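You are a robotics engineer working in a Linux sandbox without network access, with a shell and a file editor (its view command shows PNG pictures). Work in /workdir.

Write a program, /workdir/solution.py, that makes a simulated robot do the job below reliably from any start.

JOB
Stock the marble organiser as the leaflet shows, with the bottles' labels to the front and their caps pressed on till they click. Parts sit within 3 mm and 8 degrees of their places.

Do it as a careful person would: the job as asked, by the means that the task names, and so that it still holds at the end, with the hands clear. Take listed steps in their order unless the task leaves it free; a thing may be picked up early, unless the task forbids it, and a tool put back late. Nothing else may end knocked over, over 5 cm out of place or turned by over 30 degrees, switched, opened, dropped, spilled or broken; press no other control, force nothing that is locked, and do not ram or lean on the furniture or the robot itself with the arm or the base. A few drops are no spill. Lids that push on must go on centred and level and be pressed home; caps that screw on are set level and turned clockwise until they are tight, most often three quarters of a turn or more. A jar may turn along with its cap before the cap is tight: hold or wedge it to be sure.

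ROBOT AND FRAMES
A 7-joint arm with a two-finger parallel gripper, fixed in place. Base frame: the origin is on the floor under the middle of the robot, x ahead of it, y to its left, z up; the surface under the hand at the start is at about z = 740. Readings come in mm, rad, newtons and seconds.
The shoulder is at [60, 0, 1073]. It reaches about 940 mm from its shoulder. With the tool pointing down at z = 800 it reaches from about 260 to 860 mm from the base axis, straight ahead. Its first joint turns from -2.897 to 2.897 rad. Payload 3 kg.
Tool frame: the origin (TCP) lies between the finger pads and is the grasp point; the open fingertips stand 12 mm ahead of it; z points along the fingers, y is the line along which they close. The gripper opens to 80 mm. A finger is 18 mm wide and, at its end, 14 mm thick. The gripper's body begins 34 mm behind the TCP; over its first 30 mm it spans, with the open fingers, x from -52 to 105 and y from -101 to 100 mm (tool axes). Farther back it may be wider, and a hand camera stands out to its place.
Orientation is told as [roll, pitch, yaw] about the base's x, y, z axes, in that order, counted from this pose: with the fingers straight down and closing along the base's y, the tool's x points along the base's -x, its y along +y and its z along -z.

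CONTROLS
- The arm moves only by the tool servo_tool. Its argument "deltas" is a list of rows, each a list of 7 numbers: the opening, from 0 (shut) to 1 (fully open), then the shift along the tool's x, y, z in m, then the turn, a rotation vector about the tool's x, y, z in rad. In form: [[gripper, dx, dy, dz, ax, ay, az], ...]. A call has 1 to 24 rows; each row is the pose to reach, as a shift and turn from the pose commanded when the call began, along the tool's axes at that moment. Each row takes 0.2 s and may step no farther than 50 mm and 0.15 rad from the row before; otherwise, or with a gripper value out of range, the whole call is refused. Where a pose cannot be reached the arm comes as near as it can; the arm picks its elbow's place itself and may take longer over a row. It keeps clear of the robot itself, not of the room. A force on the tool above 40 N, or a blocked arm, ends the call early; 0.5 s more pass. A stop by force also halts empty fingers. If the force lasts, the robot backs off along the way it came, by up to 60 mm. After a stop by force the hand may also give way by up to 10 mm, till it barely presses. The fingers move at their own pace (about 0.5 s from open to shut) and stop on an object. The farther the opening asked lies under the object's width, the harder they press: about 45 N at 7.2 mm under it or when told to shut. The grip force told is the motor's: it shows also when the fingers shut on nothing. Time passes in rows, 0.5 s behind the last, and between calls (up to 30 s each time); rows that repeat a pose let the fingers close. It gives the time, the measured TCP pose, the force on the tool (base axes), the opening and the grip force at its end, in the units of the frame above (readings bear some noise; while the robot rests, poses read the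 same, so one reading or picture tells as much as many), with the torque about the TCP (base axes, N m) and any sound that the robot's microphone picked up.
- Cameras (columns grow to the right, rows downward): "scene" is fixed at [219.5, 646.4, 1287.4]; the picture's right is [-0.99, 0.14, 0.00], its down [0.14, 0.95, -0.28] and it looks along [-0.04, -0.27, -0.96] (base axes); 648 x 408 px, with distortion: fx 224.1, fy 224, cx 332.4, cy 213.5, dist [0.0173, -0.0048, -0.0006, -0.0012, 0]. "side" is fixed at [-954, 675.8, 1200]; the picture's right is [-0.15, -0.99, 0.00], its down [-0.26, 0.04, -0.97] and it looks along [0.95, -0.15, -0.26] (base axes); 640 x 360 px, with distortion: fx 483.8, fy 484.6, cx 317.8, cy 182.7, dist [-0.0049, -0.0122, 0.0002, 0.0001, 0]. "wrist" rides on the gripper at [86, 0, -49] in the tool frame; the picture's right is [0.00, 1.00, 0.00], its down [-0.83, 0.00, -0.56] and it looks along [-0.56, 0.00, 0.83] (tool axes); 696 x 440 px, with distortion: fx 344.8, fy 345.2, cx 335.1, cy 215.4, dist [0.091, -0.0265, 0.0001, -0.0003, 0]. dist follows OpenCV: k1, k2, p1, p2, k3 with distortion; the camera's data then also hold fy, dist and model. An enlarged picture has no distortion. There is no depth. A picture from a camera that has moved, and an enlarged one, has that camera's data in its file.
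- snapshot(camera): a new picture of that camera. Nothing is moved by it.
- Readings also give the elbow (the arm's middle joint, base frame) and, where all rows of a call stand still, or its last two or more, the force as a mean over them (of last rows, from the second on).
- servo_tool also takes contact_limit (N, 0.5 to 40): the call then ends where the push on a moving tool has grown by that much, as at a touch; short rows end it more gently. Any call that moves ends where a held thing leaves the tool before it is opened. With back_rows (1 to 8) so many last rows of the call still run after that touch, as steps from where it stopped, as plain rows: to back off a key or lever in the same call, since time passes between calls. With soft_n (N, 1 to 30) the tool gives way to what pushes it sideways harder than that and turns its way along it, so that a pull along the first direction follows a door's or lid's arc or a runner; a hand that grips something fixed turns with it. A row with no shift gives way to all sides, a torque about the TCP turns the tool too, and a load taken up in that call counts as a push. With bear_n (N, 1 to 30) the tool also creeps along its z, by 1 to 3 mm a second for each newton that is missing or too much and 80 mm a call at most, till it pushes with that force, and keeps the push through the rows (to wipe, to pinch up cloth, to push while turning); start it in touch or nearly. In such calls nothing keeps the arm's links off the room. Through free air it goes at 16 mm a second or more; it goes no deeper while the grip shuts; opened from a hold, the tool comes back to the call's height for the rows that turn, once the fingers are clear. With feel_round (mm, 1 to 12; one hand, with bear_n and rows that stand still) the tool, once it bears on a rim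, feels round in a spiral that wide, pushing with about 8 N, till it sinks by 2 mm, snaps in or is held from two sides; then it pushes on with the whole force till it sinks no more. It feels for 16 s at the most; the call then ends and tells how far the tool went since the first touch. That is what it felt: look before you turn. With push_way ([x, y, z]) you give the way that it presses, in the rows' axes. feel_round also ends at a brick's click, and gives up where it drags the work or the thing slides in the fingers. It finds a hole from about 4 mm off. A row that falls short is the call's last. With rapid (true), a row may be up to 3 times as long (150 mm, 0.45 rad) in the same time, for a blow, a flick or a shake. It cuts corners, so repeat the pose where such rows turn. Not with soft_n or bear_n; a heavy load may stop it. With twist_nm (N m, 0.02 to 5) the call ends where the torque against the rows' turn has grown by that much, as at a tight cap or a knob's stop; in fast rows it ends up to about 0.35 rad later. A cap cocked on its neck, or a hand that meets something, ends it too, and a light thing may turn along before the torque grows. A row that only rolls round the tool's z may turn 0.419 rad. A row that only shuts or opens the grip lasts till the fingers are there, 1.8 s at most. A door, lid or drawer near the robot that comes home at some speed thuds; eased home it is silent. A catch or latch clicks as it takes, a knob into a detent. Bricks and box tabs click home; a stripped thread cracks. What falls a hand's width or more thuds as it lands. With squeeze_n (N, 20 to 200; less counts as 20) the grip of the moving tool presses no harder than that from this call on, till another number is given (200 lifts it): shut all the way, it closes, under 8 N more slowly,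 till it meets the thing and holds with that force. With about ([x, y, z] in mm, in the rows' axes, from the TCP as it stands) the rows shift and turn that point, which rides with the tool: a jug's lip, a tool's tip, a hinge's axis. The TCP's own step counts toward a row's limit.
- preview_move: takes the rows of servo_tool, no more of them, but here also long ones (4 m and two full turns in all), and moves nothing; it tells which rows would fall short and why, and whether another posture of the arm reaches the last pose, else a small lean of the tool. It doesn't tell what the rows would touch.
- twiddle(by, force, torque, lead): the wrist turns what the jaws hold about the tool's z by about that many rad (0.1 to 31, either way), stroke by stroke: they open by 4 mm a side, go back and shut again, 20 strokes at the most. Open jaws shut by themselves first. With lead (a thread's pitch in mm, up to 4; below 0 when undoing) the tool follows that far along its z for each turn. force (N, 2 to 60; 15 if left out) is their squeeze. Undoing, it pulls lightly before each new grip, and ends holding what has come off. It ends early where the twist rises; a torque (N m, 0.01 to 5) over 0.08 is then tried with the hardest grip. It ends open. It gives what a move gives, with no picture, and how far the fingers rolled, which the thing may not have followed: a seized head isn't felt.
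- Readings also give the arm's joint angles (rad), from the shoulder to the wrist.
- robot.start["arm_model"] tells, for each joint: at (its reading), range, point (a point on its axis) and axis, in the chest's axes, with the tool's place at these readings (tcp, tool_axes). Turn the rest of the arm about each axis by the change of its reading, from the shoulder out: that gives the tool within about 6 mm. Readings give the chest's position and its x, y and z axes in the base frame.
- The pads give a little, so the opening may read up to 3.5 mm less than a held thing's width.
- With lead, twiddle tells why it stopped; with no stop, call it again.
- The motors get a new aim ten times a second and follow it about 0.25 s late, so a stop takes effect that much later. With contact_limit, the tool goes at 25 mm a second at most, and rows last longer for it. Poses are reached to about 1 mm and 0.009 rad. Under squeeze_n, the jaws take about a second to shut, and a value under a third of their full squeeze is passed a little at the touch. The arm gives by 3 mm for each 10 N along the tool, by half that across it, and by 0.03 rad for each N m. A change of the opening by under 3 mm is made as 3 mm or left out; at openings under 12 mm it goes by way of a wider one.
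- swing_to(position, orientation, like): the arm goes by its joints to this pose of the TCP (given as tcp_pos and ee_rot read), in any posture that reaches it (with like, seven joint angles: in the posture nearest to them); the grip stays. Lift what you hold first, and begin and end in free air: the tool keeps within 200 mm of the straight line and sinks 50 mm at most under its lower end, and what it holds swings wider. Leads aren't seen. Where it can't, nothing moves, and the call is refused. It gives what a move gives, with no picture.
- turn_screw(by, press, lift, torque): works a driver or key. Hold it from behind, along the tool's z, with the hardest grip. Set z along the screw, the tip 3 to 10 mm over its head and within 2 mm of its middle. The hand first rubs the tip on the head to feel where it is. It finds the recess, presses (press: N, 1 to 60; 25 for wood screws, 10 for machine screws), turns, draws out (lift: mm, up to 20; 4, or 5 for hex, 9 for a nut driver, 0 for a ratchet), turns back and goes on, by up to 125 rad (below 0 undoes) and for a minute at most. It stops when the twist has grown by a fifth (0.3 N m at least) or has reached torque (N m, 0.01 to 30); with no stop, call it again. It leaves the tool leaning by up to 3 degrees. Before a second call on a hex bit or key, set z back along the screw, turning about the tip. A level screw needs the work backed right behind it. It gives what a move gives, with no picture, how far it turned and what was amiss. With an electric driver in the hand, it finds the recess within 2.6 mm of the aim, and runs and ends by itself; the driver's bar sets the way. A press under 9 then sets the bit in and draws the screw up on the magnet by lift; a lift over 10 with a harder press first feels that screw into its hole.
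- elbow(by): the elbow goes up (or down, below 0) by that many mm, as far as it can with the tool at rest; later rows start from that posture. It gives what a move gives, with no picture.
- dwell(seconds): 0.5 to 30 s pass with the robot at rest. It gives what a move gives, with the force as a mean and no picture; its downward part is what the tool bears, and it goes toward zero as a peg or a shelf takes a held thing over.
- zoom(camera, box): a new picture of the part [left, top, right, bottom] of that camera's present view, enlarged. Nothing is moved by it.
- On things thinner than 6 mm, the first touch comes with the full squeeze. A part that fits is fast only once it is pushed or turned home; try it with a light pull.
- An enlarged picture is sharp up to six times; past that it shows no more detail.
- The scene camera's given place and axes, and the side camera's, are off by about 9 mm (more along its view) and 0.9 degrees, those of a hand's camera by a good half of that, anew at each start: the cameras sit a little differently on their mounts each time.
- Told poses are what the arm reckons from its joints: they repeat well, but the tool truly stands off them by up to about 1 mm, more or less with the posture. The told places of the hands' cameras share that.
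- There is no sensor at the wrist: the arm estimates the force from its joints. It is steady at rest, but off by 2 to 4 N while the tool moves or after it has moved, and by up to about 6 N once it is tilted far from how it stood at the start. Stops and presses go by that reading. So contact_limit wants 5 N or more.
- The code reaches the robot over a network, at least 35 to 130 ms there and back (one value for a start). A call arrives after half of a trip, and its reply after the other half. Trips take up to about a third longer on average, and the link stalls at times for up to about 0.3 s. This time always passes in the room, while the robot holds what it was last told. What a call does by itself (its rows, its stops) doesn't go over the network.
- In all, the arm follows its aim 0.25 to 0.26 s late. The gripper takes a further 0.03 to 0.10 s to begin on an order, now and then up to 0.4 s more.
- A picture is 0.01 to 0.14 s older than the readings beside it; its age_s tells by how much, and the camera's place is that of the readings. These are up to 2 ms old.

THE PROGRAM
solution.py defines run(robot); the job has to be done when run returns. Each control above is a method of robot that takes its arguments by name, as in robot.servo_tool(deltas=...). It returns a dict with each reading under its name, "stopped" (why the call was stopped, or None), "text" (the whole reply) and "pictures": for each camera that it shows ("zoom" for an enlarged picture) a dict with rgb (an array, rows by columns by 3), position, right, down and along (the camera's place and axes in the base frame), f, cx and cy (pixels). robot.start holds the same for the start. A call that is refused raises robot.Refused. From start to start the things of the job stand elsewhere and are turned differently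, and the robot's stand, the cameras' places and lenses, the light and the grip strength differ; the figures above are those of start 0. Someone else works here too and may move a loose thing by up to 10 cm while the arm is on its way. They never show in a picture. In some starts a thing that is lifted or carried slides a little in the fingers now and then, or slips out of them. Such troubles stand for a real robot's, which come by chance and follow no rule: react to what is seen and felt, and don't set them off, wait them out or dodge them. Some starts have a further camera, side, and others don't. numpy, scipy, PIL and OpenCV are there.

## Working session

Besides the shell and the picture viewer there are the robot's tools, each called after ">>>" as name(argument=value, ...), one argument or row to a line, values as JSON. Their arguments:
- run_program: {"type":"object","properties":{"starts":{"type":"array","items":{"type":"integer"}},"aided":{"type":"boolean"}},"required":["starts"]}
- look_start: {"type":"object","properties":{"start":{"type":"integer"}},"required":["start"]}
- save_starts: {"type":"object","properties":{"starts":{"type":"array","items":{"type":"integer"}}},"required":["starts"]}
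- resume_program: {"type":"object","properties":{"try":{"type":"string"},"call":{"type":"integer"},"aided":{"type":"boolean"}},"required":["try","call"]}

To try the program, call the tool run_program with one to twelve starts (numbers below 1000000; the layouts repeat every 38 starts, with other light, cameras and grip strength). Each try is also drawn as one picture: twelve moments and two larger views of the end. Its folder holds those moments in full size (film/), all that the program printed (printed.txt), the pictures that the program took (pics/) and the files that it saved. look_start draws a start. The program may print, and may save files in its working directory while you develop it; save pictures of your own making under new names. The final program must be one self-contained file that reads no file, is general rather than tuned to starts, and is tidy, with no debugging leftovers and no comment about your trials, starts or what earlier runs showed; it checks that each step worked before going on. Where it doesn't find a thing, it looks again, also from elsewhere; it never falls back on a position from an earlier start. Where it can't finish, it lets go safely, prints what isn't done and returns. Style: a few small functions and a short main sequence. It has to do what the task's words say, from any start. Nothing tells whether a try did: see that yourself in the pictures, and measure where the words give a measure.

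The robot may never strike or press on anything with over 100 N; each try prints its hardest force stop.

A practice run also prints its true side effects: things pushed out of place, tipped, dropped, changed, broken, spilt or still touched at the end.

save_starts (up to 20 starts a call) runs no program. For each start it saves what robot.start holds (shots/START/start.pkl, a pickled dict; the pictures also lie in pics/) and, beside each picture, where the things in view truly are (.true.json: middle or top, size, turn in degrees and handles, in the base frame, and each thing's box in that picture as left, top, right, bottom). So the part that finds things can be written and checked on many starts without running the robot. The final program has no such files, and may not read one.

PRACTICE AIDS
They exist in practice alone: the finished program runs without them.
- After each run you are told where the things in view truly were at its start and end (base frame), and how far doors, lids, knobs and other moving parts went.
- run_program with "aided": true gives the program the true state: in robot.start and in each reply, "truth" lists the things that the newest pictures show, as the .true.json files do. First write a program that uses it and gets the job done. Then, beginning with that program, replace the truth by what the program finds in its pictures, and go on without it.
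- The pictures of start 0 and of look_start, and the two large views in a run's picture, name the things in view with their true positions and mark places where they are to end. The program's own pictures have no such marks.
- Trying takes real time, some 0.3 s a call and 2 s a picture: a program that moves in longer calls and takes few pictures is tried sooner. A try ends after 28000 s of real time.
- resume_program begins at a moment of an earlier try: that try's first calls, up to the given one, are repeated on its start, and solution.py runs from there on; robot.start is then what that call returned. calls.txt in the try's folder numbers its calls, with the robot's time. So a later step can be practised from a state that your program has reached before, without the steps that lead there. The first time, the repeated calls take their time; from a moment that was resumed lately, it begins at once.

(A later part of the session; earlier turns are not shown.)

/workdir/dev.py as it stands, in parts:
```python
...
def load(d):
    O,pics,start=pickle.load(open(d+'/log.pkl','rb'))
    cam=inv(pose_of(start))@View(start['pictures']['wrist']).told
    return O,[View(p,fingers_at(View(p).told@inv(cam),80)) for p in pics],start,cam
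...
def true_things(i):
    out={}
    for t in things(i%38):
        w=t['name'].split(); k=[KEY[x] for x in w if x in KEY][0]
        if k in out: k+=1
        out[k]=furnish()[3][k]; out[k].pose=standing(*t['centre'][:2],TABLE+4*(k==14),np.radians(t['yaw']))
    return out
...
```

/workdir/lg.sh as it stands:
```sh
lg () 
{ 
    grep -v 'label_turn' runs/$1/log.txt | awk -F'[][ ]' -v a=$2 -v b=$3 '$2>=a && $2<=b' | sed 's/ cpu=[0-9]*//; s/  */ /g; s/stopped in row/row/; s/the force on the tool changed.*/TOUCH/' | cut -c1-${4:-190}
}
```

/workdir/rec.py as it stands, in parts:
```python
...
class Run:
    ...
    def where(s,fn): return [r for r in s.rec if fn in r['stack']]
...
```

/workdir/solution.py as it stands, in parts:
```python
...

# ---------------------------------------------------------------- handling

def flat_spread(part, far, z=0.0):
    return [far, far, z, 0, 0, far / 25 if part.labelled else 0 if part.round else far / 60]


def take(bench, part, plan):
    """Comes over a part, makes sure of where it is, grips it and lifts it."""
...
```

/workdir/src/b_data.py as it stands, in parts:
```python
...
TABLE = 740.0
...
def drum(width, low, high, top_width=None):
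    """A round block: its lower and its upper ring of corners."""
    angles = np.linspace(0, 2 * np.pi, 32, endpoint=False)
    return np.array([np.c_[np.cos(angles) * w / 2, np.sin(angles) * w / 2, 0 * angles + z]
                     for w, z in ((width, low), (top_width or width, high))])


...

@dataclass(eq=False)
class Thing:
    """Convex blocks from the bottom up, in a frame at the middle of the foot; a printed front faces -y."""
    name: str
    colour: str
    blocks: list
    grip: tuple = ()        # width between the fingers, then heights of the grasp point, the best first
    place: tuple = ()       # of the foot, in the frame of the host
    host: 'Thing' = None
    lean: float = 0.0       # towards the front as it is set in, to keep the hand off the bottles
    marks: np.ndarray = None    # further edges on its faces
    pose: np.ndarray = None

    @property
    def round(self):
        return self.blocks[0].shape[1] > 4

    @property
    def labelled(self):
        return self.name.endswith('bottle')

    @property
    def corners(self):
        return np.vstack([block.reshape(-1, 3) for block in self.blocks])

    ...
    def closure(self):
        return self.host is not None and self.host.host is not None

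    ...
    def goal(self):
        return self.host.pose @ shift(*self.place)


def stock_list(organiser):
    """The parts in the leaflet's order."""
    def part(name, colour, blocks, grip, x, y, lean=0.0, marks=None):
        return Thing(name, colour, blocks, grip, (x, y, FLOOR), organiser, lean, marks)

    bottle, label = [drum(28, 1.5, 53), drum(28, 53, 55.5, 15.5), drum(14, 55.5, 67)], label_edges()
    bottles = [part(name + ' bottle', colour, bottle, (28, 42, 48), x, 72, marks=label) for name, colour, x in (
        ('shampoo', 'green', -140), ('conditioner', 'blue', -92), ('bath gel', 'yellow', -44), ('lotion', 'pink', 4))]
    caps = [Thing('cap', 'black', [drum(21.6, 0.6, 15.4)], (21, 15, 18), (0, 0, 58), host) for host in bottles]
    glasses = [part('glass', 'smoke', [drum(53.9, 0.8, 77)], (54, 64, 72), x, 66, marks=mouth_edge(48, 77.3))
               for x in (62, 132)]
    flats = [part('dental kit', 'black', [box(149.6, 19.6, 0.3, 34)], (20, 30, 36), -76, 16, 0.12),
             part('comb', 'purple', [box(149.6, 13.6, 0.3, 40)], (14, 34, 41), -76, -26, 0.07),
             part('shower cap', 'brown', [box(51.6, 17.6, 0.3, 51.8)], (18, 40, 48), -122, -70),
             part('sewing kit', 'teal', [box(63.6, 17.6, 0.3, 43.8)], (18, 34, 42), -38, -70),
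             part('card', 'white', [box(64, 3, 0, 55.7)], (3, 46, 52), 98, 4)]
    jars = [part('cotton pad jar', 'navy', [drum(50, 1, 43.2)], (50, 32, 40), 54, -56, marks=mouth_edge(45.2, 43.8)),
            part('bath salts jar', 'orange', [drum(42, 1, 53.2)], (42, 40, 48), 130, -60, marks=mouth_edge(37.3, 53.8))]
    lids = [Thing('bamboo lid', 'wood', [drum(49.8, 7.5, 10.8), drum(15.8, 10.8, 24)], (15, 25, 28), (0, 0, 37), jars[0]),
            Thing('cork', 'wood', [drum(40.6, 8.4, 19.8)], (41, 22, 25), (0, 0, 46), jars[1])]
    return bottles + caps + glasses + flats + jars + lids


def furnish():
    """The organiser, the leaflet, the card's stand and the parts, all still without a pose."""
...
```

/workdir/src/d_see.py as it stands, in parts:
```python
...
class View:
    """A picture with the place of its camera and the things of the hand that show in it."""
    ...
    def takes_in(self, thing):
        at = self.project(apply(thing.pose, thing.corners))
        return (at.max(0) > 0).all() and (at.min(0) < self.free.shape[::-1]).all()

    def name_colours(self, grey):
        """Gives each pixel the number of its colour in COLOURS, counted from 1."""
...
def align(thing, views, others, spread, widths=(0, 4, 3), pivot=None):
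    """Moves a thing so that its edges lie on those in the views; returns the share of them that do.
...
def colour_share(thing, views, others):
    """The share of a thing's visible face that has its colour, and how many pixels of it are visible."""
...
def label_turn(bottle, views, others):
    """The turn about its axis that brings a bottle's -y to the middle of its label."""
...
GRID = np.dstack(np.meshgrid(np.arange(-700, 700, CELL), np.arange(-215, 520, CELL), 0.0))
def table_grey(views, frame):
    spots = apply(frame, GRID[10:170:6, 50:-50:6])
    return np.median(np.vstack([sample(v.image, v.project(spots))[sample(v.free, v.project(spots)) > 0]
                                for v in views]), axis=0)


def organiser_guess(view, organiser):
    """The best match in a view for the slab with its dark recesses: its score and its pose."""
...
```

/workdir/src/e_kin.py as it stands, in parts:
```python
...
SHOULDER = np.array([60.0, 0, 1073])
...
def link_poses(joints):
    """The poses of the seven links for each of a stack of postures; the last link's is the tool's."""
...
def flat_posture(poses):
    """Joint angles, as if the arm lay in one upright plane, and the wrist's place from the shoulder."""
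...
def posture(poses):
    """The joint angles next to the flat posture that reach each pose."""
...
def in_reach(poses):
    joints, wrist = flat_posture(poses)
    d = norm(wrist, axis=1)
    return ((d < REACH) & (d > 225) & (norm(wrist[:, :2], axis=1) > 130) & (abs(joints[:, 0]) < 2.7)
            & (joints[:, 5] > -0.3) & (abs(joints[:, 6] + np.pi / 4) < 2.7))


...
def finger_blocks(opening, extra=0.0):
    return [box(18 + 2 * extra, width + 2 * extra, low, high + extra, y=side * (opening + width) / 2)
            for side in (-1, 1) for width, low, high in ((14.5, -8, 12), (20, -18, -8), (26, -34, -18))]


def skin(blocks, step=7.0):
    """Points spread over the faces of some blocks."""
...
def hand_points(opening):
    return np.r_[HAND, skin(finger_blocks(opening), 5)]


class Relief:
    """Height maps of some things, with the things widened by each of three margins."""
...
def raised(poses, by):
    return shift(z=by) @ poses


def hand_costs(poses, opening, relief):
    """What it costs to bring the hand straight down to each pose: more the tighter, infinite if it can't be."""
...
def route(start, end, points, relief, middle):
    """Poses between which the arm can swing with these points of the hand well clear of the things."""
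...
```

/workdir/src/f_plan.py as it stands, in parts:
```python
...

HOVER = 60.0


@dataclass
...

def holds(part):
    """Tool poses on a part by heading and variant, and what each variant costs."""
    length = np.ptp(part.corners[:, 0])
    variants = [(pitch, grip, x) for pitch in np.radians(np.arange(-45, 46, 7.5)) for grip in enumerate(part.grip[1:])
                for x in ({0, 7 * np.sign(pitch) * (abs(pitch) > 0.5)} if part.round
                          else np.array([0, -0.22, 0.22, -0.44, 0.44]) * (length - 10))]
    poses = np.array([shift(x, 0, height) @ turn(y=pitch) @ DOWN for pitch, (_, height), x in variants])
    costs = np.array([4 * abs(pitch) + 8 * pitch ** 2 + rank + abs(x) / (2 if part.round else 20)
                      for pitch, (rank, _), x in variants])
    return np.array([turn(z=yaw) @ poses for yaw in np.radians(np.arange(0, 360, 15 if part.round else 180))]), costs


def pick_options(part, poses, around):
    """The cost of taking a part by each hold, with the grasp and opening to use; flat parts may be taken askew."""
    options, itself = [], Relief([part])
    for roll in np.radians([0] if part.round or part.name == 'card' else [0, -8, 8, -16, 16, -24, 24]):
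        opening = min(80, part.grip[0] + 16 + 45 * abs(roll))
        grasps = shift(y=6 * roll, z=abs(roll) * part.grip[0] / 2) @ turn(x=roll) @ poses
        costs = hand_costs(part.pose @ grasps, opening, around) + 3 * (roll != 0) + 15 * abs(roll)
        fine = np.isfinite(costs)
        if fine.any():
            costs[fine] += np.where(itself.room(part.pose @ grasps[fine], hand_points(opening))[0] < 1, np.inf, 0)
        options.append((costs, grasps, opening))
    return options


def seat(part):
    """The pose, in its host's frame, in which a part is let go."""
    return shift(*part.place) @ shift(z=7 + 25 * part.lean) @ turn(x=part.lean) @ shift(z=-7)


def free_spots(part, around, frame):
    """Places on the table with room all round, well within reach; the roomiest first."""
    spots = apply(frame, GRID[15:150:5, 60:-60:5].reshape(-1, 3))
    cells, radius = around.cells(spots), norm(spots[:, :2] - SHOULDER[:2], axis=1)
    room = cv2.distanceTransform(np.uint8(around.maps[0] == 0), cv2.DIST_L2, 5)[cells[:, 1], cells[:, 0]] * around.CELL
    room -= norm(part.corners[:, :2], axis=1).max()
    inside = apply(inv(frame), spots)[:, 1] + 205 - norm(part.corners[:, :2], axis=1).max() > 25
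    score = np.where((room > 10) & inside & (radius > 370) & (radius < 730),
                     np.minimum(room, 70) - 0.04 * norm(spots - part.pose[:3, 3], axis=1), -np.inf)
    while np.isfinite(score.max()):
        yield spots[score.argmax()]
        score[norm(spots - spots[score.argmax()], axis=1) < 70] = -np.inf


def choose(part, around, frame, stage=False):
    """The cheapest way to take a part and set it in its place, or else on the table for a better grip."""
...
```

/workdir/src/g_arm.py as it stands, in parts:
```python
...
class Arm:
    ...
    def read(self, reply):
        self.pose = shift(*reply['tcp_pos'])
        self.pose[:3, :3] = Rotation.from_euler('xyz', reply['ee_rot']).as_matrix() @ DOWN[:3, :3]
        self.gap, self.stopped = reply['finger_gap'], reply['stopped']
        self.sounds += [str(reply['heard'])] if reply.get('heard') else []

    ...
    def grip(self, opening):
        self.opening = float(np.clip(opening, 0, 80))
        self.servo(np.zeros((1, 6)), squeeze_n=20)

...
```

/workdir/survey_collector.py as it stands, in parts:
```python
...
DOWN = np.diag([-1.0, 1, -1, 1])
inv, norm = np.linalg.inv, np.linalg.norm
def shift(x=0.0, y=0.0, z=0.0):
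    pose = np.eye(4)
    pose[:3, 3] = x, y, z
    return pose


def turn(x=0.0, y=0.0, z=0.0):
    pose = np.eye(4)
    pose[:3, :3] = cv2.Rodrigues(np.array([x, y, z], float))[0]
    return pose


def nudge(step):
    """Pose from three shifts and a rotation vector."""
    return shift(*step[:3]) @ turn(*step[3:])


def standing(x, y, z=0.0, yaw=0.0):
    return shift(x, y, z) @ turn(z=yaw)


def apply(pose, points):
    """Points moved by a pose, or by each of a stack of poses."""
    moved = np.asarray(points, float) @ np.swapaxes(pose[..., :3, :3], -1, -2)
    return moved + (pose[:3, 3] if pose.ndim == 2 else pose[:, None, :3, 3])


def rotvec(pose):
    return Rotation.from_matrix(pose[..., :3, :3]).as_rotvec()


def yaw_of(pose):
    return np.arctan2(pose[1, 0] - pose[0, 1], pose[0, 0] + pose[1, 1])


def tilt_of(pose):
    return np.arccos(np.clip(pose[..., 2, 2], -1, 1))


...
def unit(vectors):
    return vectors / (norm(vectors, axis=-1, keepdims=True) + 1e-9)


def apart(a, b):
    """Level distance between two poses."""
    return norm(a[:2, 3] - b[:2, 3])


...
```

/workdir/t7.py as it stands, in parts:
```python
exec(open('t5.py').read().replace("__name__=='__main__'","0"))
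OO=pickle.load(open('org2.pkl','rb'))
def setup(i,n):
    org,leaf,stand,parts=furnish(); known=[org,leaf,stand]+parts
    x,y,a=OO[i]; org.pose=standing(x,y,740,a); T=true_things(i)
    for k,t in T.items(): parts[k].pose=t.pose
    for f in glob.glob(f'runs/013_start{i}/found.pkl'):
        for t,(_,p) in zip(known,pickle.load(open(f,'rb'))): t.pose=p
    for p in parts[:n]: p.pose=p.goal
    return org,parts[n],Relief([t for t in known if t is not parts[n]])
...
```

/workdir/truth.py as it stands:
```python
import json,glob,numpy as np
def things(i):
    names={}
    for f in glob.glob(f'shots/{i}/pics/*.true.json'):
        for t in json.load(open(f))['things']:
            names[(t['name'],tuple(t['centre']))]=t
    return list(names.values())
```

View /workdir/v/a.png

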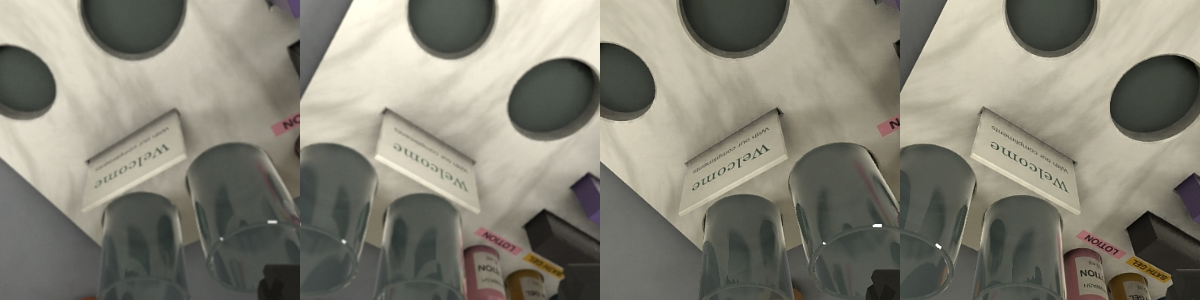

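```bash
cd /workdir; grep -h -E "contact_limit': (25|40|15)" runs/017_*/log.txt runs/016_*/log.txt | sed -E "s/.*limit': ([0-9]+)\} \[ *[-0-9.]+ +[-0-9.]+ +([0-9.]+)\].*F \[ *[-0-9.]+ +[-0-9.]+ +([-0-9.]+) *\].*/\1 \2 \3/" | sort | awk '{printf "%s/%s/%s  ",$1,$2,$3}'; echo; grep -h -o "HEARD.*" runs/01[67]_*/log.txt | sort | uniq -c; . lg.sh; lg 017_start14 142 150 150; cat t5.py | head -20
```

```text
15/819.9/2.9  15/820.1/0.  15/820.1/2.3  15/820.2/0.5  15/820.2/1.6  15/820.2/4.9  15/820.3/-1.6  15/825.1/1.8  15/825.1/2.4  15/825.1/4.8  15/825.1/5.1  15/825.2/0.6  15/825.2/0.7  15/825.2/1.5  15/825.2/4.8  15/825.3/-0.9  15/825.5/3.5  15/825.5/4.6  25/831.9/2.9  25/831.9/3.1  25/832.1/0.2  25/832.1/2.5  25/832.1/4.  25/832.1/5.3  25/832.1/5.4  25/832.2/1.5  25/832.2/2.2  25/832.2/2.5  25/832.2/3.1  25/832.2/3.6  25/832.2/3.6  25/832.2/3.6  25/832.2/4.6  25/832.2/4.8  25/832.2/6.2  25/832.3/0.9  25/832.3/2.4  25/832.3/2.5  25/832.3/3.  25/832.3/3.1  25/832.3/4.  25/832.3/5.3  25/832.3/5.5  25/832.4/-1.2  25/832.4/0.1  25/832.4/0.4  25/832.4/0.8  25/832.4/1.4  25/832.4/1.7  25/832.4/1.9  25/832.4/2.5  25/832.4/4.4  25/832.4/4.9  25/832.5/1.8  25/832.5/2.4  25/832.5/2.8  25/832.5/3.2  25/832.5/3.5  25/832.5/5.8  25/832.6/2.  25/832.6/2.3  25/832.6/2.9  25/832.6/3.9  25/832.8/0.1  25/832.9/3.2  [167/t=272/cpu=27]  [451/t=707/cpu=49]  [476/t=758/cpu=53]  [489/t=756/cpu=53]  [519/t=815/cpu=59]  
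     48 HEARD snap
[142 t=252] servo 1 {'squeeze_n': 20} [ 417.8 -362.1 818.9] [ 0.3 -0.2 -90.7] F [2.8 1.3 2.1] gap 29.3 0.0 
[143 t=254] servo 6 [ 416.3 -360.4 875.1] [ 0.3 -0.2 -90.6] F [1.5 1.7 0.9] gap 29.3 0.1 
[143 t=254] PRESS cap
[144 t=255] servo 1 {'squeeze_n': 20} [ 416.2 -360.5 874.9] [ 0.3 -0.2 -90.6] F [1.6 1.7 0.9] gap 0.0 20.4 
[145 t=257] swing 0 [ 417.9 -360.5 866.4] [ -0.2 -0.1 -45.1] F [ 2.1 1.2 -0.8] gap 0.0 20.6 
[146 t=259] servo 5 {'contact_limit': 7} [ 418.4 -360.4 837.3] [ -0.2 -0.1 -45.2] F [3.9 2.4 0.1] gap 0.0 20.4 
[147 t=261] servo 12 {'contact_limit': 25} [ 418.6 -361.6 832.5] [ -0.2 -0.1 -45.2] F [ 1.8 -0.4 3.2] gap 0.0 21.0 STOP row 7: TOUCH
[148 t=262] servo 4 [ 417.5 -360.6 866.3] [ -0.2 -0.1 -45.2] F [2.1 1.9 0.6] gap 0.0 20.7 
[148 t=262] press -> True
[148 t=262] IN_PLACE cap
[149 t=264] servo 1 {'squeeze_n': 20} [ 417.5 -360.5 866.3] [ -0.2 -0.1 -45.2] F [2.2 1.8 0.7] gap 79.8 0.0 
[150 t=265] swing 0 [ 414.2 -339.8 921.5] [ -0.2 -0.1 -80. ] F [ 1.7 2.4 -0.8] gap 79.8 0.0 
exec(open('dev.py').read().replace("'abcde'","'abcdef'"))
import cProfile
def describe(p,part):
    if p is None: return 'NONE'
    g=p.hold@DOWN; yaw=yaw_of(g); pitch=rotvec(turn(z=-yaw)@g)[1]; roll=rotvec(p.grasp@inv(p.hold))[0]
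    return '%s p%d r%d s%d h%d'%('STAGE' if p.staged else 'dir',np.degrees(pitch).round(),np.degrees(roll).round(),norm(g[:2,3]),g[2,3])
if __name__=='__main__':
  for d in sorted(glob.glob('runs/013_*')):
    org,leaf,stand,parts=furnish(); known=[org,leaf,stand]+parts; t0=time.time()
    for t,(n,p) in zip(known,pickle.load(open(d+'/found.pkl','rb'))): t.pose=p
    out=[]
    for k,part in enumerate(parts):
        for it in range(3):
            p=choose(part,Relief([t for t in known if t is not part]),org.pose); s=describe(p,part)
            if not s.startswith('dir p0 r0 s0'): out.append('%s(r%d): %s'%(part.name.split()[0],norm(part.pose[:2,3]-[60,0]),s))
            if p is None: break
            part.pose=p.target if p.staged else part.goal
            if not p.staged: break
        part.pose=part.goal
    print(d[9:],round(time.time()-t0),'; '.join(out))
```

```bash
cd /workdir; grep -h -B2 -A4 "left the tool" runs/017_start0/log.txt | grep -v TRUE | sed 's/ cpu=[0-9]*//; s/  */ /g' | cut -c1-230 | head -24; grep -h -A12 "TAKE card" runs/017_start0/log.txt | grep squeeze | cut -c1-150
```

```text
[86 t=160] snapshot wrist
[87 t=161] servo 5 [ -3.5 733.6 825.8] [ 0.2 -0.2 79.7] F [-0.5 0.9 1.3] gap 15.8 0.0 STOP stopped in row 4: the held thing left the tool; the commanded pose is now the measured one 
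[87 t=161] RECOVER bath gel bottle
[88 t=162] servo 1 {'squeeze_n': 20} [ -3.7 733.3 825.9] [ 0.2 -0.1 79.7] F [-0.5 0.5 1.3] gap 39.7 0.1 
[89 t=164] servo 6 [ -3. 733.1 885.2] [ 0.2 -0.1 79.7] F [-0.1 -0.4 0.3] gap 39.7 0.0 
[89 t=164] SEARCH bath gel bottle
[378 t=620 cpu=50]     servo 1 {'squeeze_n': 20} [259.9 366.1 878.1] [ 0.2  0.  79.9] F [0.2 0.9 2.4] gap 19.9 0.0  
[383 t=628 cpu=50]     servo 1 {'squeeze_n': 20} [633.6 102.5 790.1] [-0.1  0.  45.2] F [ 0.4 -1.6  3.8] gap 3.0 44.7  
```

```bash
cd /workdir; python3 - <<'E'
s=open('src/b_data.py').read()
s=s.replace("[drum(40.6, 8.4, 19.8)]","[drum(40.6, 8.4, 19.8)]")
open('src/b_data.py','w').write(s)

s=open('src/f_plan.py').read()
a=s.index('@dataclass'); b=s.index('def holds')
s=s[:a]+'''@dataclass
class Plan:
    grasp: np.ndarray       # the tool in the part's frame, as it takes the part
    opening: float
    hold: np.ndarray        # the same once the fingers have shut on the part
    target: np.ndarray      # where the part goes in its host's frame; None to park it for a better grip


'''+s[b:]
a=s.index('def pick_options'); b=s.index('def seat')
s=s[:a]+'''def pick_costs(part, grasps, opening, around):
    costs = hand_costs(part.pose @ grasps, opening, around)
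    fine = np.isfinite(costs)
    if fine.any():
        costs[fine] += np.where(Relief([part]).room(part.pose @ grasps[fine], hand_points(opening))[0] < 1, np.inf, 0)
    return costs


'''+s[b:]
a=s.index('def free_spots')
s=s[:a]+'''def choose(part, around):
    """The cheapest way to take a part; a carton in a tight spot may be taken askew and parked first."""
    poses, costs = holds(part)
    drops = hand_costs(part.host.pose @ seat(part) @ poses, part.grip[0] + 7, around) + costs
    best, plan = np.inf, None
    for roll in np.radians([0] if part.round or part.name == 'card' else [0, -8, 8, -16, 16, -24, 24]):
        opening = min(80, part.grip[0] + 16 + 45 * abs(roll))
        grasps, held = (shift(y=6 * r, z=abs(r) * part.grip[0] / 2) @ turn(x=r) @ poses for r in (roll, roll / 2))
        ways = [(PARKING + 15 * abs(roll), None)] * (part.name != 'card')
        ways += [(np.roll(drops, -k, 0), seat(part) @ turn(z=2 * np.pi * k / len(poses)))
                 for k in range(0 if roll else 1 if part.labelled else len(poses))]
        picks = pick_costs(part, grasps, opening, around) + costs
        for extra, target in ways:
            at = np.unravel_index((picks + extra).argmin(), picks.shape)
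            if (picks + extra)[at] < best:
                best, plan = (picks + extra)[at], Plan(grasps[at], opening, held[at], target)
        if best < PARKING:
            break
    return plan


def free_spots(part, around, frame):
    """Places on the table with room all round, well within reach; the roomiest first."""
    spots, size = apply(frame, GRID[15:150:5, 60:-60:5].reshape(-1, 3)), norm(part.corners[:, :2], axis=1).max()
    cells, radius = around.cells(spots), norm(spots[:, :2] - SHOULDER[:2], axis=1)
    room = cv2.distanceTransform(np.uint8(around.maps[0] == 0), cv2.DIST_L2, 5)[cells[:, 1], cells[:, 0]] * around.CELL
    usable = (room > size + 5) & (apply(inv(frame), spots)[:, 1] > size - 180) & (radius > 370) & (radius < 730)
    score = np.where(usable, np.minimum(room - size, 70) - 0.04 * norm(spots - part.pose[:3, 3], axis=1), -np.inf)
    while np.isfinite(score.max()):
        yield spots[score.argmax()]
        score[norm(spots - spots[score.argmax()], axis=1) < 70] = -np.inf


def parking(part, hold, around, frame):
    """A free place on the table where the hand can set down a held part without turning much."""
    ways = [(standing(*spot, yaw_of(part.pose) + yaw), 0.3 * rank + abs(yaw))
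            for rank, spot in enumerate(islice(free_spots(part, around, frame), 6))
            for yaw in np.radians(np.arange(-180, 180, 20))]
    if not ways:
        return standing(*part.pose[:2, 3], TABLE, yaw_of(part.pose))
    targets, costs = map(np.array, zip(*ways))
    return targets[(hand_costs(targets @ inv(hold), part.grip[0] + 7, around) + costs).argmin()]
'''
s=s.replace("HOVER = 60.0\n","HOVER = 60.0\nPARKING = 7.0     # what it costs to park a part and take it anew\n")
open('src/f_plan.py','w').write(s)
E
cat > t6.py <<'E'
exec(open('dev.py').read().replace("'abcde'","'abcdef'"))
OO=pickle.load(open('org2.pkl','rb'))
def describe(p):
    if p is None: return 'NONE'
    g=p.hold@DOWN; yaw=yaw_of(g); pitch=rotvec(turn(z=-yaw)@g)[1]; roll=2*rotvec(p.grasp@inv(p.hold))[0]
    return '%s p%d r%d s%d h%d'%('STAGE' if p.target is None else 'dir',np.degrees(pitch).round(),np.degrees(roll).round(),norm(g[:2,3]),g[2,3])
for i in map(int,sys.argv[1:] or range(38)):
    org,leaf,stand,parts=furnish(); known=[org,leaf,stand]+parts; t0=time.time()
    x,y,a=OO[i]; org.pose=standing(x,y,740,a); T=true_things(i)
    for k,t in T.items(): parts[k].pose=t.pose
    stand.pose=raised(parts[14].pose,-4)
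    for f in glob.glob(f'runs/013_start{i}/found.pkl'):
        for t,(n,p) in zip(known,pickle.load(open(f,'rb'))): t.pose=p
    out=[]
    for k,part in enumerate(parts):
        for it in range(3*(part.pose is not None)):
            rel=Relief([t for t in known if t is not part]); p=choose(part,rel); s=describe(p)
            if p is None: out.append(part.name+' NONE'); break
            tgt=parking(part,inv(p.hold),rel,org.pose) if p.target is None else part.host.pose@p.target
            J=posture(np.array([raised(part.pose@p.grasp,100),raised(tgt@p.hold,100)])); tilt=np.degrees(tilt_of(link_poses(np.linspace(*J,30))[-1]@inv(p.hold)).max())
            if not s.startswith('dir') or tilt>20: out.append('%s(r%d): %s T%d'%(part.name.split()[0],norm(part.pose[:2,3]-[60,0]),s,tilt))
            part.pose=tgt
            if p.target is not None: break
        part.pose=part.goal
    if out: print(i,'; '.join(out),flush=True)
E
(python3 t6.py $(seq 0 18) > v/p0.txt 2>&1 & python3 t6.py $(seq 19 37) > v/p1.txt 2>&1; wait); cat v/p0.txt v/p1.txt
```

```text
9 dental(r287): STAGE p0 r-8 s1 h30 T4
11 cap(r858): dir p23 r0 s0 h18 T25; comb(r877): STAGE p-7 r24 s5 h34 T11
13 glass(r896): STAGE p45 r0 s0 h64 T1
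15 dental(r873): STAGE p-7 r24 s4 h31 T12
17 comb(r884): STAGE p-7 r-24 s31 h34 T11
24 sewing(r281): STAGE p0 r-8 s2 h42 T4
26 dental(r816): STAGE p0 r8 s1 h30 T4; comb(r700): STAGE p0 r-8 s2 h41 T3
28 comb(r616): STAGE p0 r8 s2 h41 T4
29 cork(r879): STAGE p38 r0 s0 h22 T0
30 glass(r904): STAGE p-45 r0 s6 h64 T8; dental(r828): STAGE p-7 r-8 s1 h30 T3; comb(r746): STAGE p0 r8 s2 h41 T3
34 comb(r805): STAGE p0 r-8 s1 h34 T3
35 dental(r868): STAGE p-22 r0 s30 h30 T1; cotton(r890): STAGE p45 r0 s0 h32 T79
```

```bash
cd /workdir; sed -e "s/            part.pose=tgt/            if s.startswith('STAGE'): print(part.name,(part.pose@p.grasp)[:3,3],(tgt@p.hold)[:3,3],np.degrees(yaw_of(inv(part.pose)@tgt)),J)\n            part.pose=tgt/" t6.py > t6b.py; python3 t6b.py 35 13 30 29
```

```text
dental kit [804.35 399.64 770.  ] [593.35 467.45 770.  ] -3.1336873487611406e-16 [[ 0.62  1.14 -0.17  0.89 -0.16  0.85  0.9 ]
 [ 1.01  0.68 -0.29  1.73 -0.3   0.57  1.27]]
cotton pad jar [ 820.05 -464.01  772.  ] [ 503.25 -514.62  772.  ] 40.00000000000001 [[-0.56  1.18  0.03  1.02  0.01  0.15 -3.19]
 [-1.55  0.72  0.67  1.89  0.73  0.48  1.27]]
35 dental(r868): STAGE p-22 r0 s30 h30 T1; cotton(r890): STAGE p45 r0 s0 h32 T79
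glass [942. 160. 804.] [ 771.77 -143.34  804.  ] -20.000000000000004 [[ 0.36  1.18 -0.32  0.95 -0.23  0.34 -2.42]
 [ 0.39  0.74 -0.62  1.96  0.05 -0.15 -2.6 ]]
13 glass(r896): STAGE p45 r0 s0 h64 T1
glass [906.15 300.54 804.  ] [260.84 662.21 804.  ] 1.5902773407317584e-15 [[ 0.42  1.15 -0.14  0.99 -0.07  0.23  0.27]
 [ 1.94  0.67 -0.63  1.84 -0.7   0.58  1.82]]
dental kit [395.77 753.67 771.1 ] [235.75 693.82 770.63] 1.7473659713493352e-16 [[ 1.19  1.1  -0.05  0.9  -0.05  0.97  1.27]
 [ 1.41  0.71 -0.08  1.59 -0.1   0.76  1.49]]
comb [483.56 620.32 781.58] [237.65 697.15 781.39] 4.495243516337745e-15 [[ 0.96  0.98  0.01  1.02  0.02  1.28 -1.36]
 [ 1.3   0.77  0.02  1.39  0.03  1.03 -1.02]]
30 glass(r904): STAGE p-45 r0 s6 h64 T8; dental(r828): STAGE p-7 r-8 s1 h30 T3; comb(r746): STAGE p0 r8 s2 h41 T3
cork [897. 270. 762.] [749.17 232.62 762.  ] 0.0 [[ 0.38  1.16 -0.11  1.02 -0.06  0.32 -2.9 ]
 [ 0.54  0.71 -0.23  1.91 -0.01 -0.11 -2.89]]
29 cork(r879): STAGE p38 r0 s0 h22 T0
```

```bash
cd /workdir; python3 - <<'E'
s=open('src/f_plan.py').read()
a=s.index('def parking')
s=s[:a]+'''def parking(part, hold, around, frame):
    """A free place on the table where the hand can set down a held part without turning the wrist much."""
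    spots = list(islice(free_spots(part, around, frame), 6)) or [(*part.pose[:2, 3], TABLE)]
    targets = np.array([standing(*spot, yaw) for spot in spots for yaw in np.radians(np.arange(0, 360, 20))])
    spins = flat_posture(np.r_[[part.pose], targets] @ inv(hold))[0][:, 6]
    costs = abs(spins[1:] - spins[0]) + np.linspace(0, 1.5, len(targets))
    return targets[(hand_costs(targets @ inv(hold), part.grip[0] + 7, around) + costs).argmin()]
'''
open('src/f_plan.py','w').write(s)
E
cat > src/g_arm.py <<'E'


# ---------------------------------------------------------------- the arm

class Mishap(Exception):
    """A step did not work out."""


class Arm:
    """Moves the tool to poses in the base frame and keeps the latest readings."""

    def __init__(self, robot):
        self.robot, self.heard, self.mount, self.bias = robot, '', np.eye(4), np.zeros(3)
        self.read(robot.start)
        self.aim, self.opening = self.pose, 80.0

    def read(self, reply):
        self.pose = shift(*reply['tcp_pos'])
        self.pose[:3, :3] = Rotation.from_euler('xyz', reply['ee_rot']).as_matrix() @ DOWN[:3, :3]
        self.gap, self.stopped = reply['finger_gap'], reply['stopped']
        self.gripping = self.gap > 1 and reply['finger_force'] > 8
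        self.heard += str(reply.get('heard') or '')

    def servo(self, steps, **limits):
        """Runs rows; after a stop the aim is as far along the last row as the tool has come."""
        rows = np.c_[np.full(len(steps), self.opening / 80), steps[:, :3] / 1000, steps[:, 3:]]
        self.read(self.robot.servo_tool(deltas=rows.tolist(), **limits))
        self.aim = self.pose if self.stopped else self.aim @ nudge(steps[-1])
        if norm((self.aim - self.pose)[:3, 3]) > 4:
            self.aim = self.pose

    def line(self, target, pace=40.0, **limits):
        """Goes straight to a pose in rows of at most pace mm; tells whether it got there without a stop."""
        way = np.r_[(inv(self.aim) @ target)[:3, 3], rotvec(inv(self.aim) @ target)]
        count = int(np.clip(np.ceil(max(norm(way[:3]) / pace, norm(way[3:]) / 0.1)), 1, 24))
        self.servo(np.outer(np.arange(1, count + 1) / count, way), **limits)
        return not self.stopped and norm((target - self.pose)[:3, 3]) < 4

    def swing(self, target, halvings=2):
        """Goes to a pose by the joints; a way that is refused is tried in halves."""
        joints = posture(np.array([self.aim, target]))
        try:
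            self.read(self.robot.swing_to(
                position=target[:3, 3].tolist(), like=joints[1].tolist(),
                orientation=Rotation.from_matrix((target @ DOWN)[:3, :3]).as_euler('xyz').tolist()))
        except self.robot.Refused as refusal:
            if not halvings:
                raise Mishap(refusal) from None
            halfway = link_poses(joints.mean(0, keepdims=True))[-1, 0]
            return self.swing(halfway, halvings - 1) and self.swing(target, halvings - 1)
        self.aim = self.pose if self.stopped else target
        return not self.stopped

    def grip(self, opening):
        self.opening = float(np.clip(opening, 0, 80))
        self.servo(np.zeros((1, 6)), squeeze_n=20)

    def view(self):
        picture = self.robot.snapshot(camera='wrist')['pictures']['wrist']
        view = View(picture, [apply(self.pose, block) for block in finger_blocks(self.gap, 1.5)], self.mount, self.bias)
        view.tool = self.pose
        return view
E
grep -h -o "STOP.*" runs/01[67]_*/log.txt | sed -E 's/[0-9.]+/N/g' | sort | uniq -c | cut -c1-260
```

```text
     11 STOP stopped in row N: it sank and bears again, or is held from two sides; the commanded pose is now the measured one 
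    236 STOP stopped in row N: the force on the tool changed by as much as was asked; the commanded pose now lies on the row's line, as far along as the tool got 
     48 STOP stopped in row N: the force on the tool changed by as much as was asked; the commanded pose now lies on the row's line, as far along as the tool got HEARD snap
      1 STOP stopped in row N: the held thing left the tool; the commanded pose is now the measured one 
```

```bash
cd /workdir; python3 - <<'E'
s=open('src/g_arm.py').read()
s=s.replace('''        self.aim = self.pose if self.stopped else self.aim @ nudge(steps[-1])
        if norm((self.aim - self.pose)[:3, 3]) > 4:
''','''        way, went = steps[-1, :3], (inv(self.aim) @ self.pose)[:3, 3]
        self.aim = self.aim @ nudge(steps[-1] * (went @ way / (way @ way + 1e-9) if self.stopped else 1))
        if 'measured' in str(self.stopped) or norm((self.aim - self.pose)[:3, 3]) > 6:
''').replace('"""Runs rows; after a stop the aim is as far along the last row as the tool has come."""','"""Runs rows and keeps track of the commanded pose; after a touch that lies on the rows\' line."""')
open('src/g_arm.py','w').write(s)
E
cat > src/h_job.py <<'E'


# ---------------------------------------------------------------- looking

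# Where the tool stands for a survey, in the organiser's frame, and which way the camera faces (degrees).
SURVEY = [(0, -130, 90), (-330, -120, 90), (-200, -40, 180), (-200, 230, 180), (-330, 280, 270), (-300, 40, 0),
          (0, 230, 270), (300, 40, 180), (330, 280, 270), (200, 230, 0), (200, -40, 0), (330, -120, 90)]


class Bench:
    """What is known of the things on the table, and the arm that works among them."""

    def __init__(self, robot):
        self.robot, self.arm = robot, Arm(robot)
        self.organiser, self.leaflet, self.stand, self.parts = furnish()
        self.things = [self.organiser, self.leaflet, self.stand, *self.parts]
        self.done, self.surveys = set(), 0
        self.grey = self.held = self.hold = None

    @property
    def loose(self):
        return [part for part in self.parts if part not in self.done]

    def relief(self, without=None):
        return Relief([thing for thing in self.things if thing not in (without, self.held)])

    def look(self):
        view = self.arm.view()
        if self.grey is not None:
            view.name_colours(self.grey)
        if self.held:
            self.held.pose = self.arm.pose @ self.hold
        return view

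    def travel(self, target):
        """Takes the hand, with what it holds, up, across and down to a pose."""
        arm, points = self.arm, hand_points(self.arm.gap)
        if self.held:
            points = np.r_[points, apply(self.hold, skin(self.held.blocks))]
        middle = self.organiser.pose @ standing(0, -20, 120, np.pi / 2) @ DOWN
        first, *stops = route(arm.aim, target, points, self.relief(), middle)
        there = (first[2, 3] < arm.aim[2, 3] + 1 or arm.line(first)) and all(arm.swing(stop) for stop in stops)
        if not (there and (stops[-1][2, 3] < target[2, 3] + 1 or arm.line(target, 20))):
            raise Mishap(f'stopped on the way ({arm.stopped})')

    def look_from(self, x, y, z, heading):
        """A view with the open hand upright at or near this place of the organiser's frame."""
        if self.arm.gap < 75:
            self.arm.grip(80)
        pose = self.organiser.pose @ standing(x, y, z, np.radians(heading)) @ DOWN
        out = pose[:2, 3] - SHOULDER[:2]
        pose[:2, 3] = SHOULDER[:2] + unit(out) * np.clip(norm(out), 340, 760)
        poses = np.array([raised(pose, up) @ turn(z=yaw) for up in range(0, 240, 30) for yaw in (0, -0.3, 0.3, -0.6, 0.6)])
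        self.travel(poses[(in_reach(poses) & (self.relief().room(poses, hand_points(80))[2] > 25)).argmax()])
        return self.look()

    def look_at(self, pose, headings, height):
        x, y, z = (inv(self.organiser.pose) @ pose)[:3, 3]
        back = 0.68 * (height + 49) - 86
        return [self.look_from(x - back * np.cos(np.radians(h)), y - back * np.sin(np.radians(h)), z + height, h)
                for h in headings]

    def survey(self):
        """Views of the whole table, each time from other places."""
        self.surveys += 1
        spread, height, swivel = [(1, 305, 0), (1.15, 240, 25), (0.85, 270, -25)][(self.surveys - 1) % 3]
        return [self.look_from(x * spread, y, height, heading + swivel) for x, y, heading in SURVEY]


def find_organiser(bench):
    """Finds the organiser roughly in the scene camera's picture, else by sweeping the hand's camera round."""
    arm = bench.arm
    arm.line(raised(arm.aim, max(0, 1045 - arm.aim[2, 3])))
    guesses = [organiser_guess(View(bench.robot.snapshot(camera='scene')['pictures']['scene']), bench.organiser)]
    for bearing in (0, -0.6, 0.6, 1.2, -1.2):
        if guesses[-1][0] > 0.6:
            break
        arm.swing(shift(*SHOULDER[:2]) @ turn(z=bearing) @ shift(400, 0, 1045) @ DOWN)
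        guesses.append(organiser_guess(arm.view(), bench.organiser))
    bench.organiser.pose = max(guesses, key=lambda guess: guess[0])[1]


def calibrate(bench, views):
    """Fits the organiser's pose and the way the hand's camera sits on its mount to the slab's edges."""
    spread = [8, 8, 0, 0, 0, 0.02, 6, 6, 6, 0.015, 0.015, 0.015]
    support = align(bench.organiser, views, bench.things, spread, (12, 8, 4, 3))
    if support < 0.6:
        raise Mishap('the organiser was not found')
    bench.arm.mount = inv(views[0].told) @ views[0].pose


def take_stock(bench):
    """Surveys the table and finds everything on it."""
    views = bench.survey()
    slopes = np.vstack([np.c_[view.tool[:3, :3], np.eye(3)[:, :2]] for view in views])
    bench.arm.bias[:2] = np.linalg.lstsq(slopes, np.hstack([(v.told - v.tool)[:3, 3] for v in views]), rcond=None)[0][3:]
    for view in views:
        view.pose = view.told = shift(*-bench.arm.bias) @ view.told
    align(bench.organiser, views[:1], [], [25, 25, 0, 0, 0, 0.06], (0, 0, 4))
    calibrate(bench, views)
    bench.grey = table_grey(views, bench.organiser.pose)
    for view in views:
        view.name_colours(bench.grey)
    locate(bench, [bench.leaflet, *bench.parts], views)
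    close = [bench.look_from(x, y, 135, h) for x, y, h in ((-50, 0, 0), (0, -20, 90), (50, 0, 180), (0, 20, 270))]
    calibrate(bench, views + close)
    if any(part.pose is None for part in bench.parts):
        locate(bench, [part for part in bench.parts if part.pose is None], views + bench.survey())


def face(bench, part, views):
    """Turns a bottle's pose so that its -y is the middle of its label."""
    if part.labelled:
        part.pose = part.pose @ turn(z=label_turn(part, views, bench.things))
        align(part, views, bench.things, [1, 1, 0, 0, 0, 0.25], (0, 4, 3))


def locate(bench, things, views):
    """Looks for some things in these views, the big ones first; those not found are left without a pose."""
    for thing in things:
        thing.pose = None
    for thing in sorted(things, key=lambda t: (t.closure, t.name == 'card', -np.ptp(t.corners, axis=0)[:2].prod())):
        spot(thing, views, bench.things, bench.organiser.pose)
        if thing.pose is not None:
            face(bench, thing, views)
            if thing.name == 'card':
                bench.stand.pose = raised(thing.pose, -4)


def strays(bench, view):
    """The loose parts that this view should show but that are not where they were."""
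    missing = []
    for part in bench.loose:
        if part.pose is not None and part.name != 'card' and view.takes_in(part):
            share, seen = colour_share(part, [view], bench.things)
            if seen > 400 and share < 0.35 and align(replace(part), [view], [], [2, 2, 0, 0, 0, 0]) < 0.35:
                missing.append(part)
    return missing


def sits(bench, part, views):
    """Measures a part at its place; tells whether it sits there well within the tolerance."""
    guess, part.pose = part.pose, part.goal @ turn(z=yaw_of(inv(part.goal) @ part.pose))
    face(bench, part, views)
    spin = 0 if part.round else 0.03
    if align(part, views, bench.things, [1.5, 1.5, 1, 0.02, 0.02, spin], (6, 4, 3)) < 0.55:
        part.pose = guess
        if align(part, views, bench.things, [4, 4, 7, 0.1, 0.12, 2 * spin], (0, 0, 5, 3)) < 0.45:
            return False
    off, middle = inv(part.goal) @ part.pose, [0, 0, part.height / 2]
    askew = abs(yaw_of(off)) if part.labelled else 0
    return norm(apply(off, middle) - middle) < 2.8 and tilt_of(off) < 0.1 and askew < 0.09


def in_place(bench, part):
    return sits(bench, part, bench.look_at(raised(part.goal, part.height / 2), (55, 125), 110))


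def search(bench, lost):
    """Looks round the place where a part last was; failing that, over the whole table."""
    if lost.pose is not None:
        views = bench.look_at(shift(*lost.pose[:2, 3], TABLE), (0, 90, 180, 270), 230)
        missing = {part for view in views for part in strays(bench, view)}
        if lost not in missing and apart(lost.pose, lost.goal) < 15:
            return
        locate(bench, [part for part in bench.loose if part is lost or part in missing], views)
    if any(part.pose is None for part in bench.loose):
        locate(bench, bench.loose, bench.survey())


# ---------------------------------------------------------------- handling

def take(bench, part, plan):
    """Comes over a part, makes sure of where it is, grips it and lifts it."""
    arm, spread = bench.arm, np.array([2, 2, 0.1, 0, 0, 0 if part.round else 0.03])
    arm.grip(plan.opening)
    bench.travel(raised(part.pose @ plan.grasp, HOVER))
    views = [bench.look()]
    if align(part, views, bench.things, 2 * spread) < 0.4 or strays(bench, views[0]):
        raise Mishap('things have moved')
    if not arm.line(part.pose @ plan.grasp, 5, contact_limit=7):
        raise Mishap('the fingers met something')
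    views.append(bench.look())
    if align(part, views, bench.things, spread, (6, 3, 3)) < 0.35:
        raise Mishap('it has moved')
    arm.grip(0)
    if not max(1, part.grip[0] - 4) < arm.gap < plan.opening - 12:
        raise Mishap(f'the fingers closed to {arm.gap} mm')
    bench.held, bench.hold = part, lined_up(part, plan, inv(arm.pose) @ part.pose)
    if not arm.line(raised(arm.aim, HOVER), 12):
        raise Mishap(f'stopped while lifting ({arm.stopped})')


def lined_up(part, plan, seen):
    """The part's pose in the hand once the fingers have centred and squared it."""
    hold = inv(plan.hold)
    hold[[0, 2], 3] += (seen - inv(plan.grasp))[[0, 2], 3]
    return hold @ turn(z=yaw_of(plan.grasp @ seen) * part.round)


def sink(bench, target, feel=False):
    """Lowers the held part along its own axis till it bears; returns how far above the target it stays."""
    arm, hold, part = bench.arm, bench.hold, bench.held

    def lower(height, pace, **limits):
        return arm.line(target @ shift(z=height) @ inv(hold), pace, **limits)

    if lower(30, 10):
        target = shift(*((arm.aim - arm.pose) @ hold)[:2, 3]) @ target
        if lower(15, 5, contact_limit=7):
            lower(0 if part.lean and tilt_of(target) > 0.01 else -3, 1.5, contact_limit=9 if part.round else 6)
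    if feel and arm.gripping and (inv(target) @ arm.pose @ hold)[2, 3] > SEATED:
        arm.servo(np.zeros((3, 6)), bear_n=8, feel_round=4, push_way=(-hold[:3, 2]).tolist())
    if not arm.gripping:
        raise Mishap('it slipped out')
    return (inv(target) @ arm.pose @ hold)[2, 3]


def set_in(bench, part, plan):
    """Carries the held part over its place, sights that place, sets the part in and lets go."""
    arm, host = bench.arm, replace(part.host)
    others = [thing for thing in bench.things if thing is not part.host]
    bench.travel(raised(host.pose @ plan.target @ inv(bench.hold), 45))
    for feel in (False, True):
        if align(host, [bench.look()], others, [3, 3, 0.3, 0, 0, 0 if part.closure else 0.01], (6, 4, 3)) < 0.4:
            raise Mishap('its place is not to be seen')
        target = host.pose @ plan.target
        if sink(bench, target, feel) < SEATED:
            return let_go(bench)
        arm.line(raised(arm.aim, 15), 5)
        arm.line(raised(target @ inv(bench.hold), 45), 10)
    raise Mishap('it does not go in')


def park(bench):
    """Sets the held part down on the table, the card in its stand, and lets go."""
    part = bench.held
    part.pose = bench.arm.pose @ bench.hold
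    if part.name == 'card':
        target = raised(bench.stand.pose, 4) @ turn(z=np.pi * (abs(yaw_of(inv(bench.stand.pose) @ part.pose)) > 1.6))
    else:
        target = parking(part, bench.hold, bench.relief(), bench.organiser.pose)
    bench.travel(raised(target @ inv(bench.hold), 45))
    sink(bench, target, feel=part.name == 'card')
    let_go(bench)


def let_go(bench):
    arm, part = bench.arm, bench.held
    part.pose, bench.held = arm.pose @ bench.hold, None
    arm.grip(arm.gap + 8)
    arm.line(shift(*HOVER * part.pose[:3, 2]) @ arm.aim, 10)


def press(bench, part):
    """Presses on a cap or lid with the shut fingers; tells whether it is home, by its click or its height."""
    arm, click = bench.arm, part.name == 'cap'
    top = shift(*part.pose[:2, 3], part.goal[2, 3] + part.height + 13)
    poses = np.array([top @ turn(z=yaw) @ DOWN for yaw in np.radians(np.arange(0, 360, 15))])
    pose = poses[hand_costs(raised(poses, 6), 0, bench.relief(part)).argmin()]
    arm.grip(0)
    bench.travel(raised(pose, 35))
    for force in (25, 40) if click else (15, 30):
        arm.line(raised(pose, 7), 6, contact_limit=7)
        arm.line(raised(pose, -8 - 0.6 * force), 2.5, contact_limit=force)
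        level = abs(arm.pose[2, 3] - pose[2, 3])
        arm.line(raised(pose, 35), 10)
        if level < 1.2 or (click and 'snap' in arm.heard):
            return True
    return False


def recover(bench):
    """Empties the hand after a mishap and lifts it clear."""
    arm = bench.arm
    try:
        if bench.held and arm.gripping:
            return park(bench)
    except Mishap:
        if arm.gripping:
            arm.line(raised(arm.aim, TABLE - (arm.aim @ bench.hold)[2, 3]), 5, contact_limit=6)
            return let_go(bench)
    arm.grip(max(arm.gap + 8, bench.held.grip[0] + 12 if bench.held else 0))
    bench.held = None
    arm.line(raised(arm.aim, HOVER), 10)


def transfer(bench, part):
    """Takes a part to its place, or parks it for a better grip; tells whether it is in its place."""
    if part.pose is None:
        raise Mishap('it is not to be seen')
    plan = choose(part, bench.relief(part))
    if plan is None:
        raise Mishap('there is no room to grip it')
    bench.arm.heard = ''
    take(bench, part, plan)
    if plan.target is None:
        park(bench)
        return False
    set_in(bench, part, plan)
    return (not part.closure or press(bench, part)) and in_place(bench, part)


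def stock(bench, part):
    """Brings one part to its place, looking for it anew after each try that falls short."""
    bench.done.discard(part)
    for attempt in range(TRIES):
        try:
            if attempt or part.pose is None:
                search(bench, part)
            if transfer(bench, part):
                return bench.done.add(part)
        except Mishap as mishap:
            print(f'{part.name}: {mishap}')
            recover(bench)


def close_up(bench, closure):
    """Makes a closure one thing with its host, and sets that anew if it has turned or shifted."""
    host = closure.host
    host.blocks = host.blocks + [block + closure.place for block in closure.blocks]
    host.marks, closure.pose = host.marks if host.labelled else None, None
    if not in_place(bench, host):
        stock(bench, host)


def inspect(bench):
    """Looks over the stocked organiser and sets anew what has been disturbed."""
    views = bench.look_at(bench.organiser.pose, (50, 90, 130), 200)
    for part in bench.parts:
        if part in bench.done and not part.closure and not (sits(bench, part, views) or in_place(bench, part)):
            stock(bench, part)


def run(robot):
    bench = Bench(robot)
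    try:
        find_organiser(bench)
        take_stock(bench)
        for part in bench.parts:
            if not part.closure or part.host in bench.done:
                stock(bench, part)
            if part.closure and part in bench.done:
                close_up(bench, part)
        inspect(bench)
    except (Mishap, robot.Refused) as mishap:
        print(f'Giving up: {mishap}')
        recover(bench)
    left = [part.name for part in bench.loose]
    print('Not done: ' + ', '.join(left) if left else 'The organiser is stocked.')
E
python3 - <<'E'
s=open('/workdir/src/b_data.py').read()
s=s.replace('''    @property
    def top(self):
        return apply(self.pose, self.corners)[:, 2].max()
''','''    @property
    def height(self):
        return self.corners[:, 2].max()
''')
open('/workdir/src/b_data.py','w').write(s)
s=open('/workdir/src/h_job.py').read()
s=s.replace('''# ---------------------------------------------------------------- handling

''','''# ---------------------------------------------------------------- handling

TRIES = 7
SEATED = 4.5    # a part that bears no higher than this above its target has gone in


''')
open('/workdir/src/h_job.py','w').write(s)
E
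grep -n "\.top\b" src/*.py
```

```text
(no output)
```

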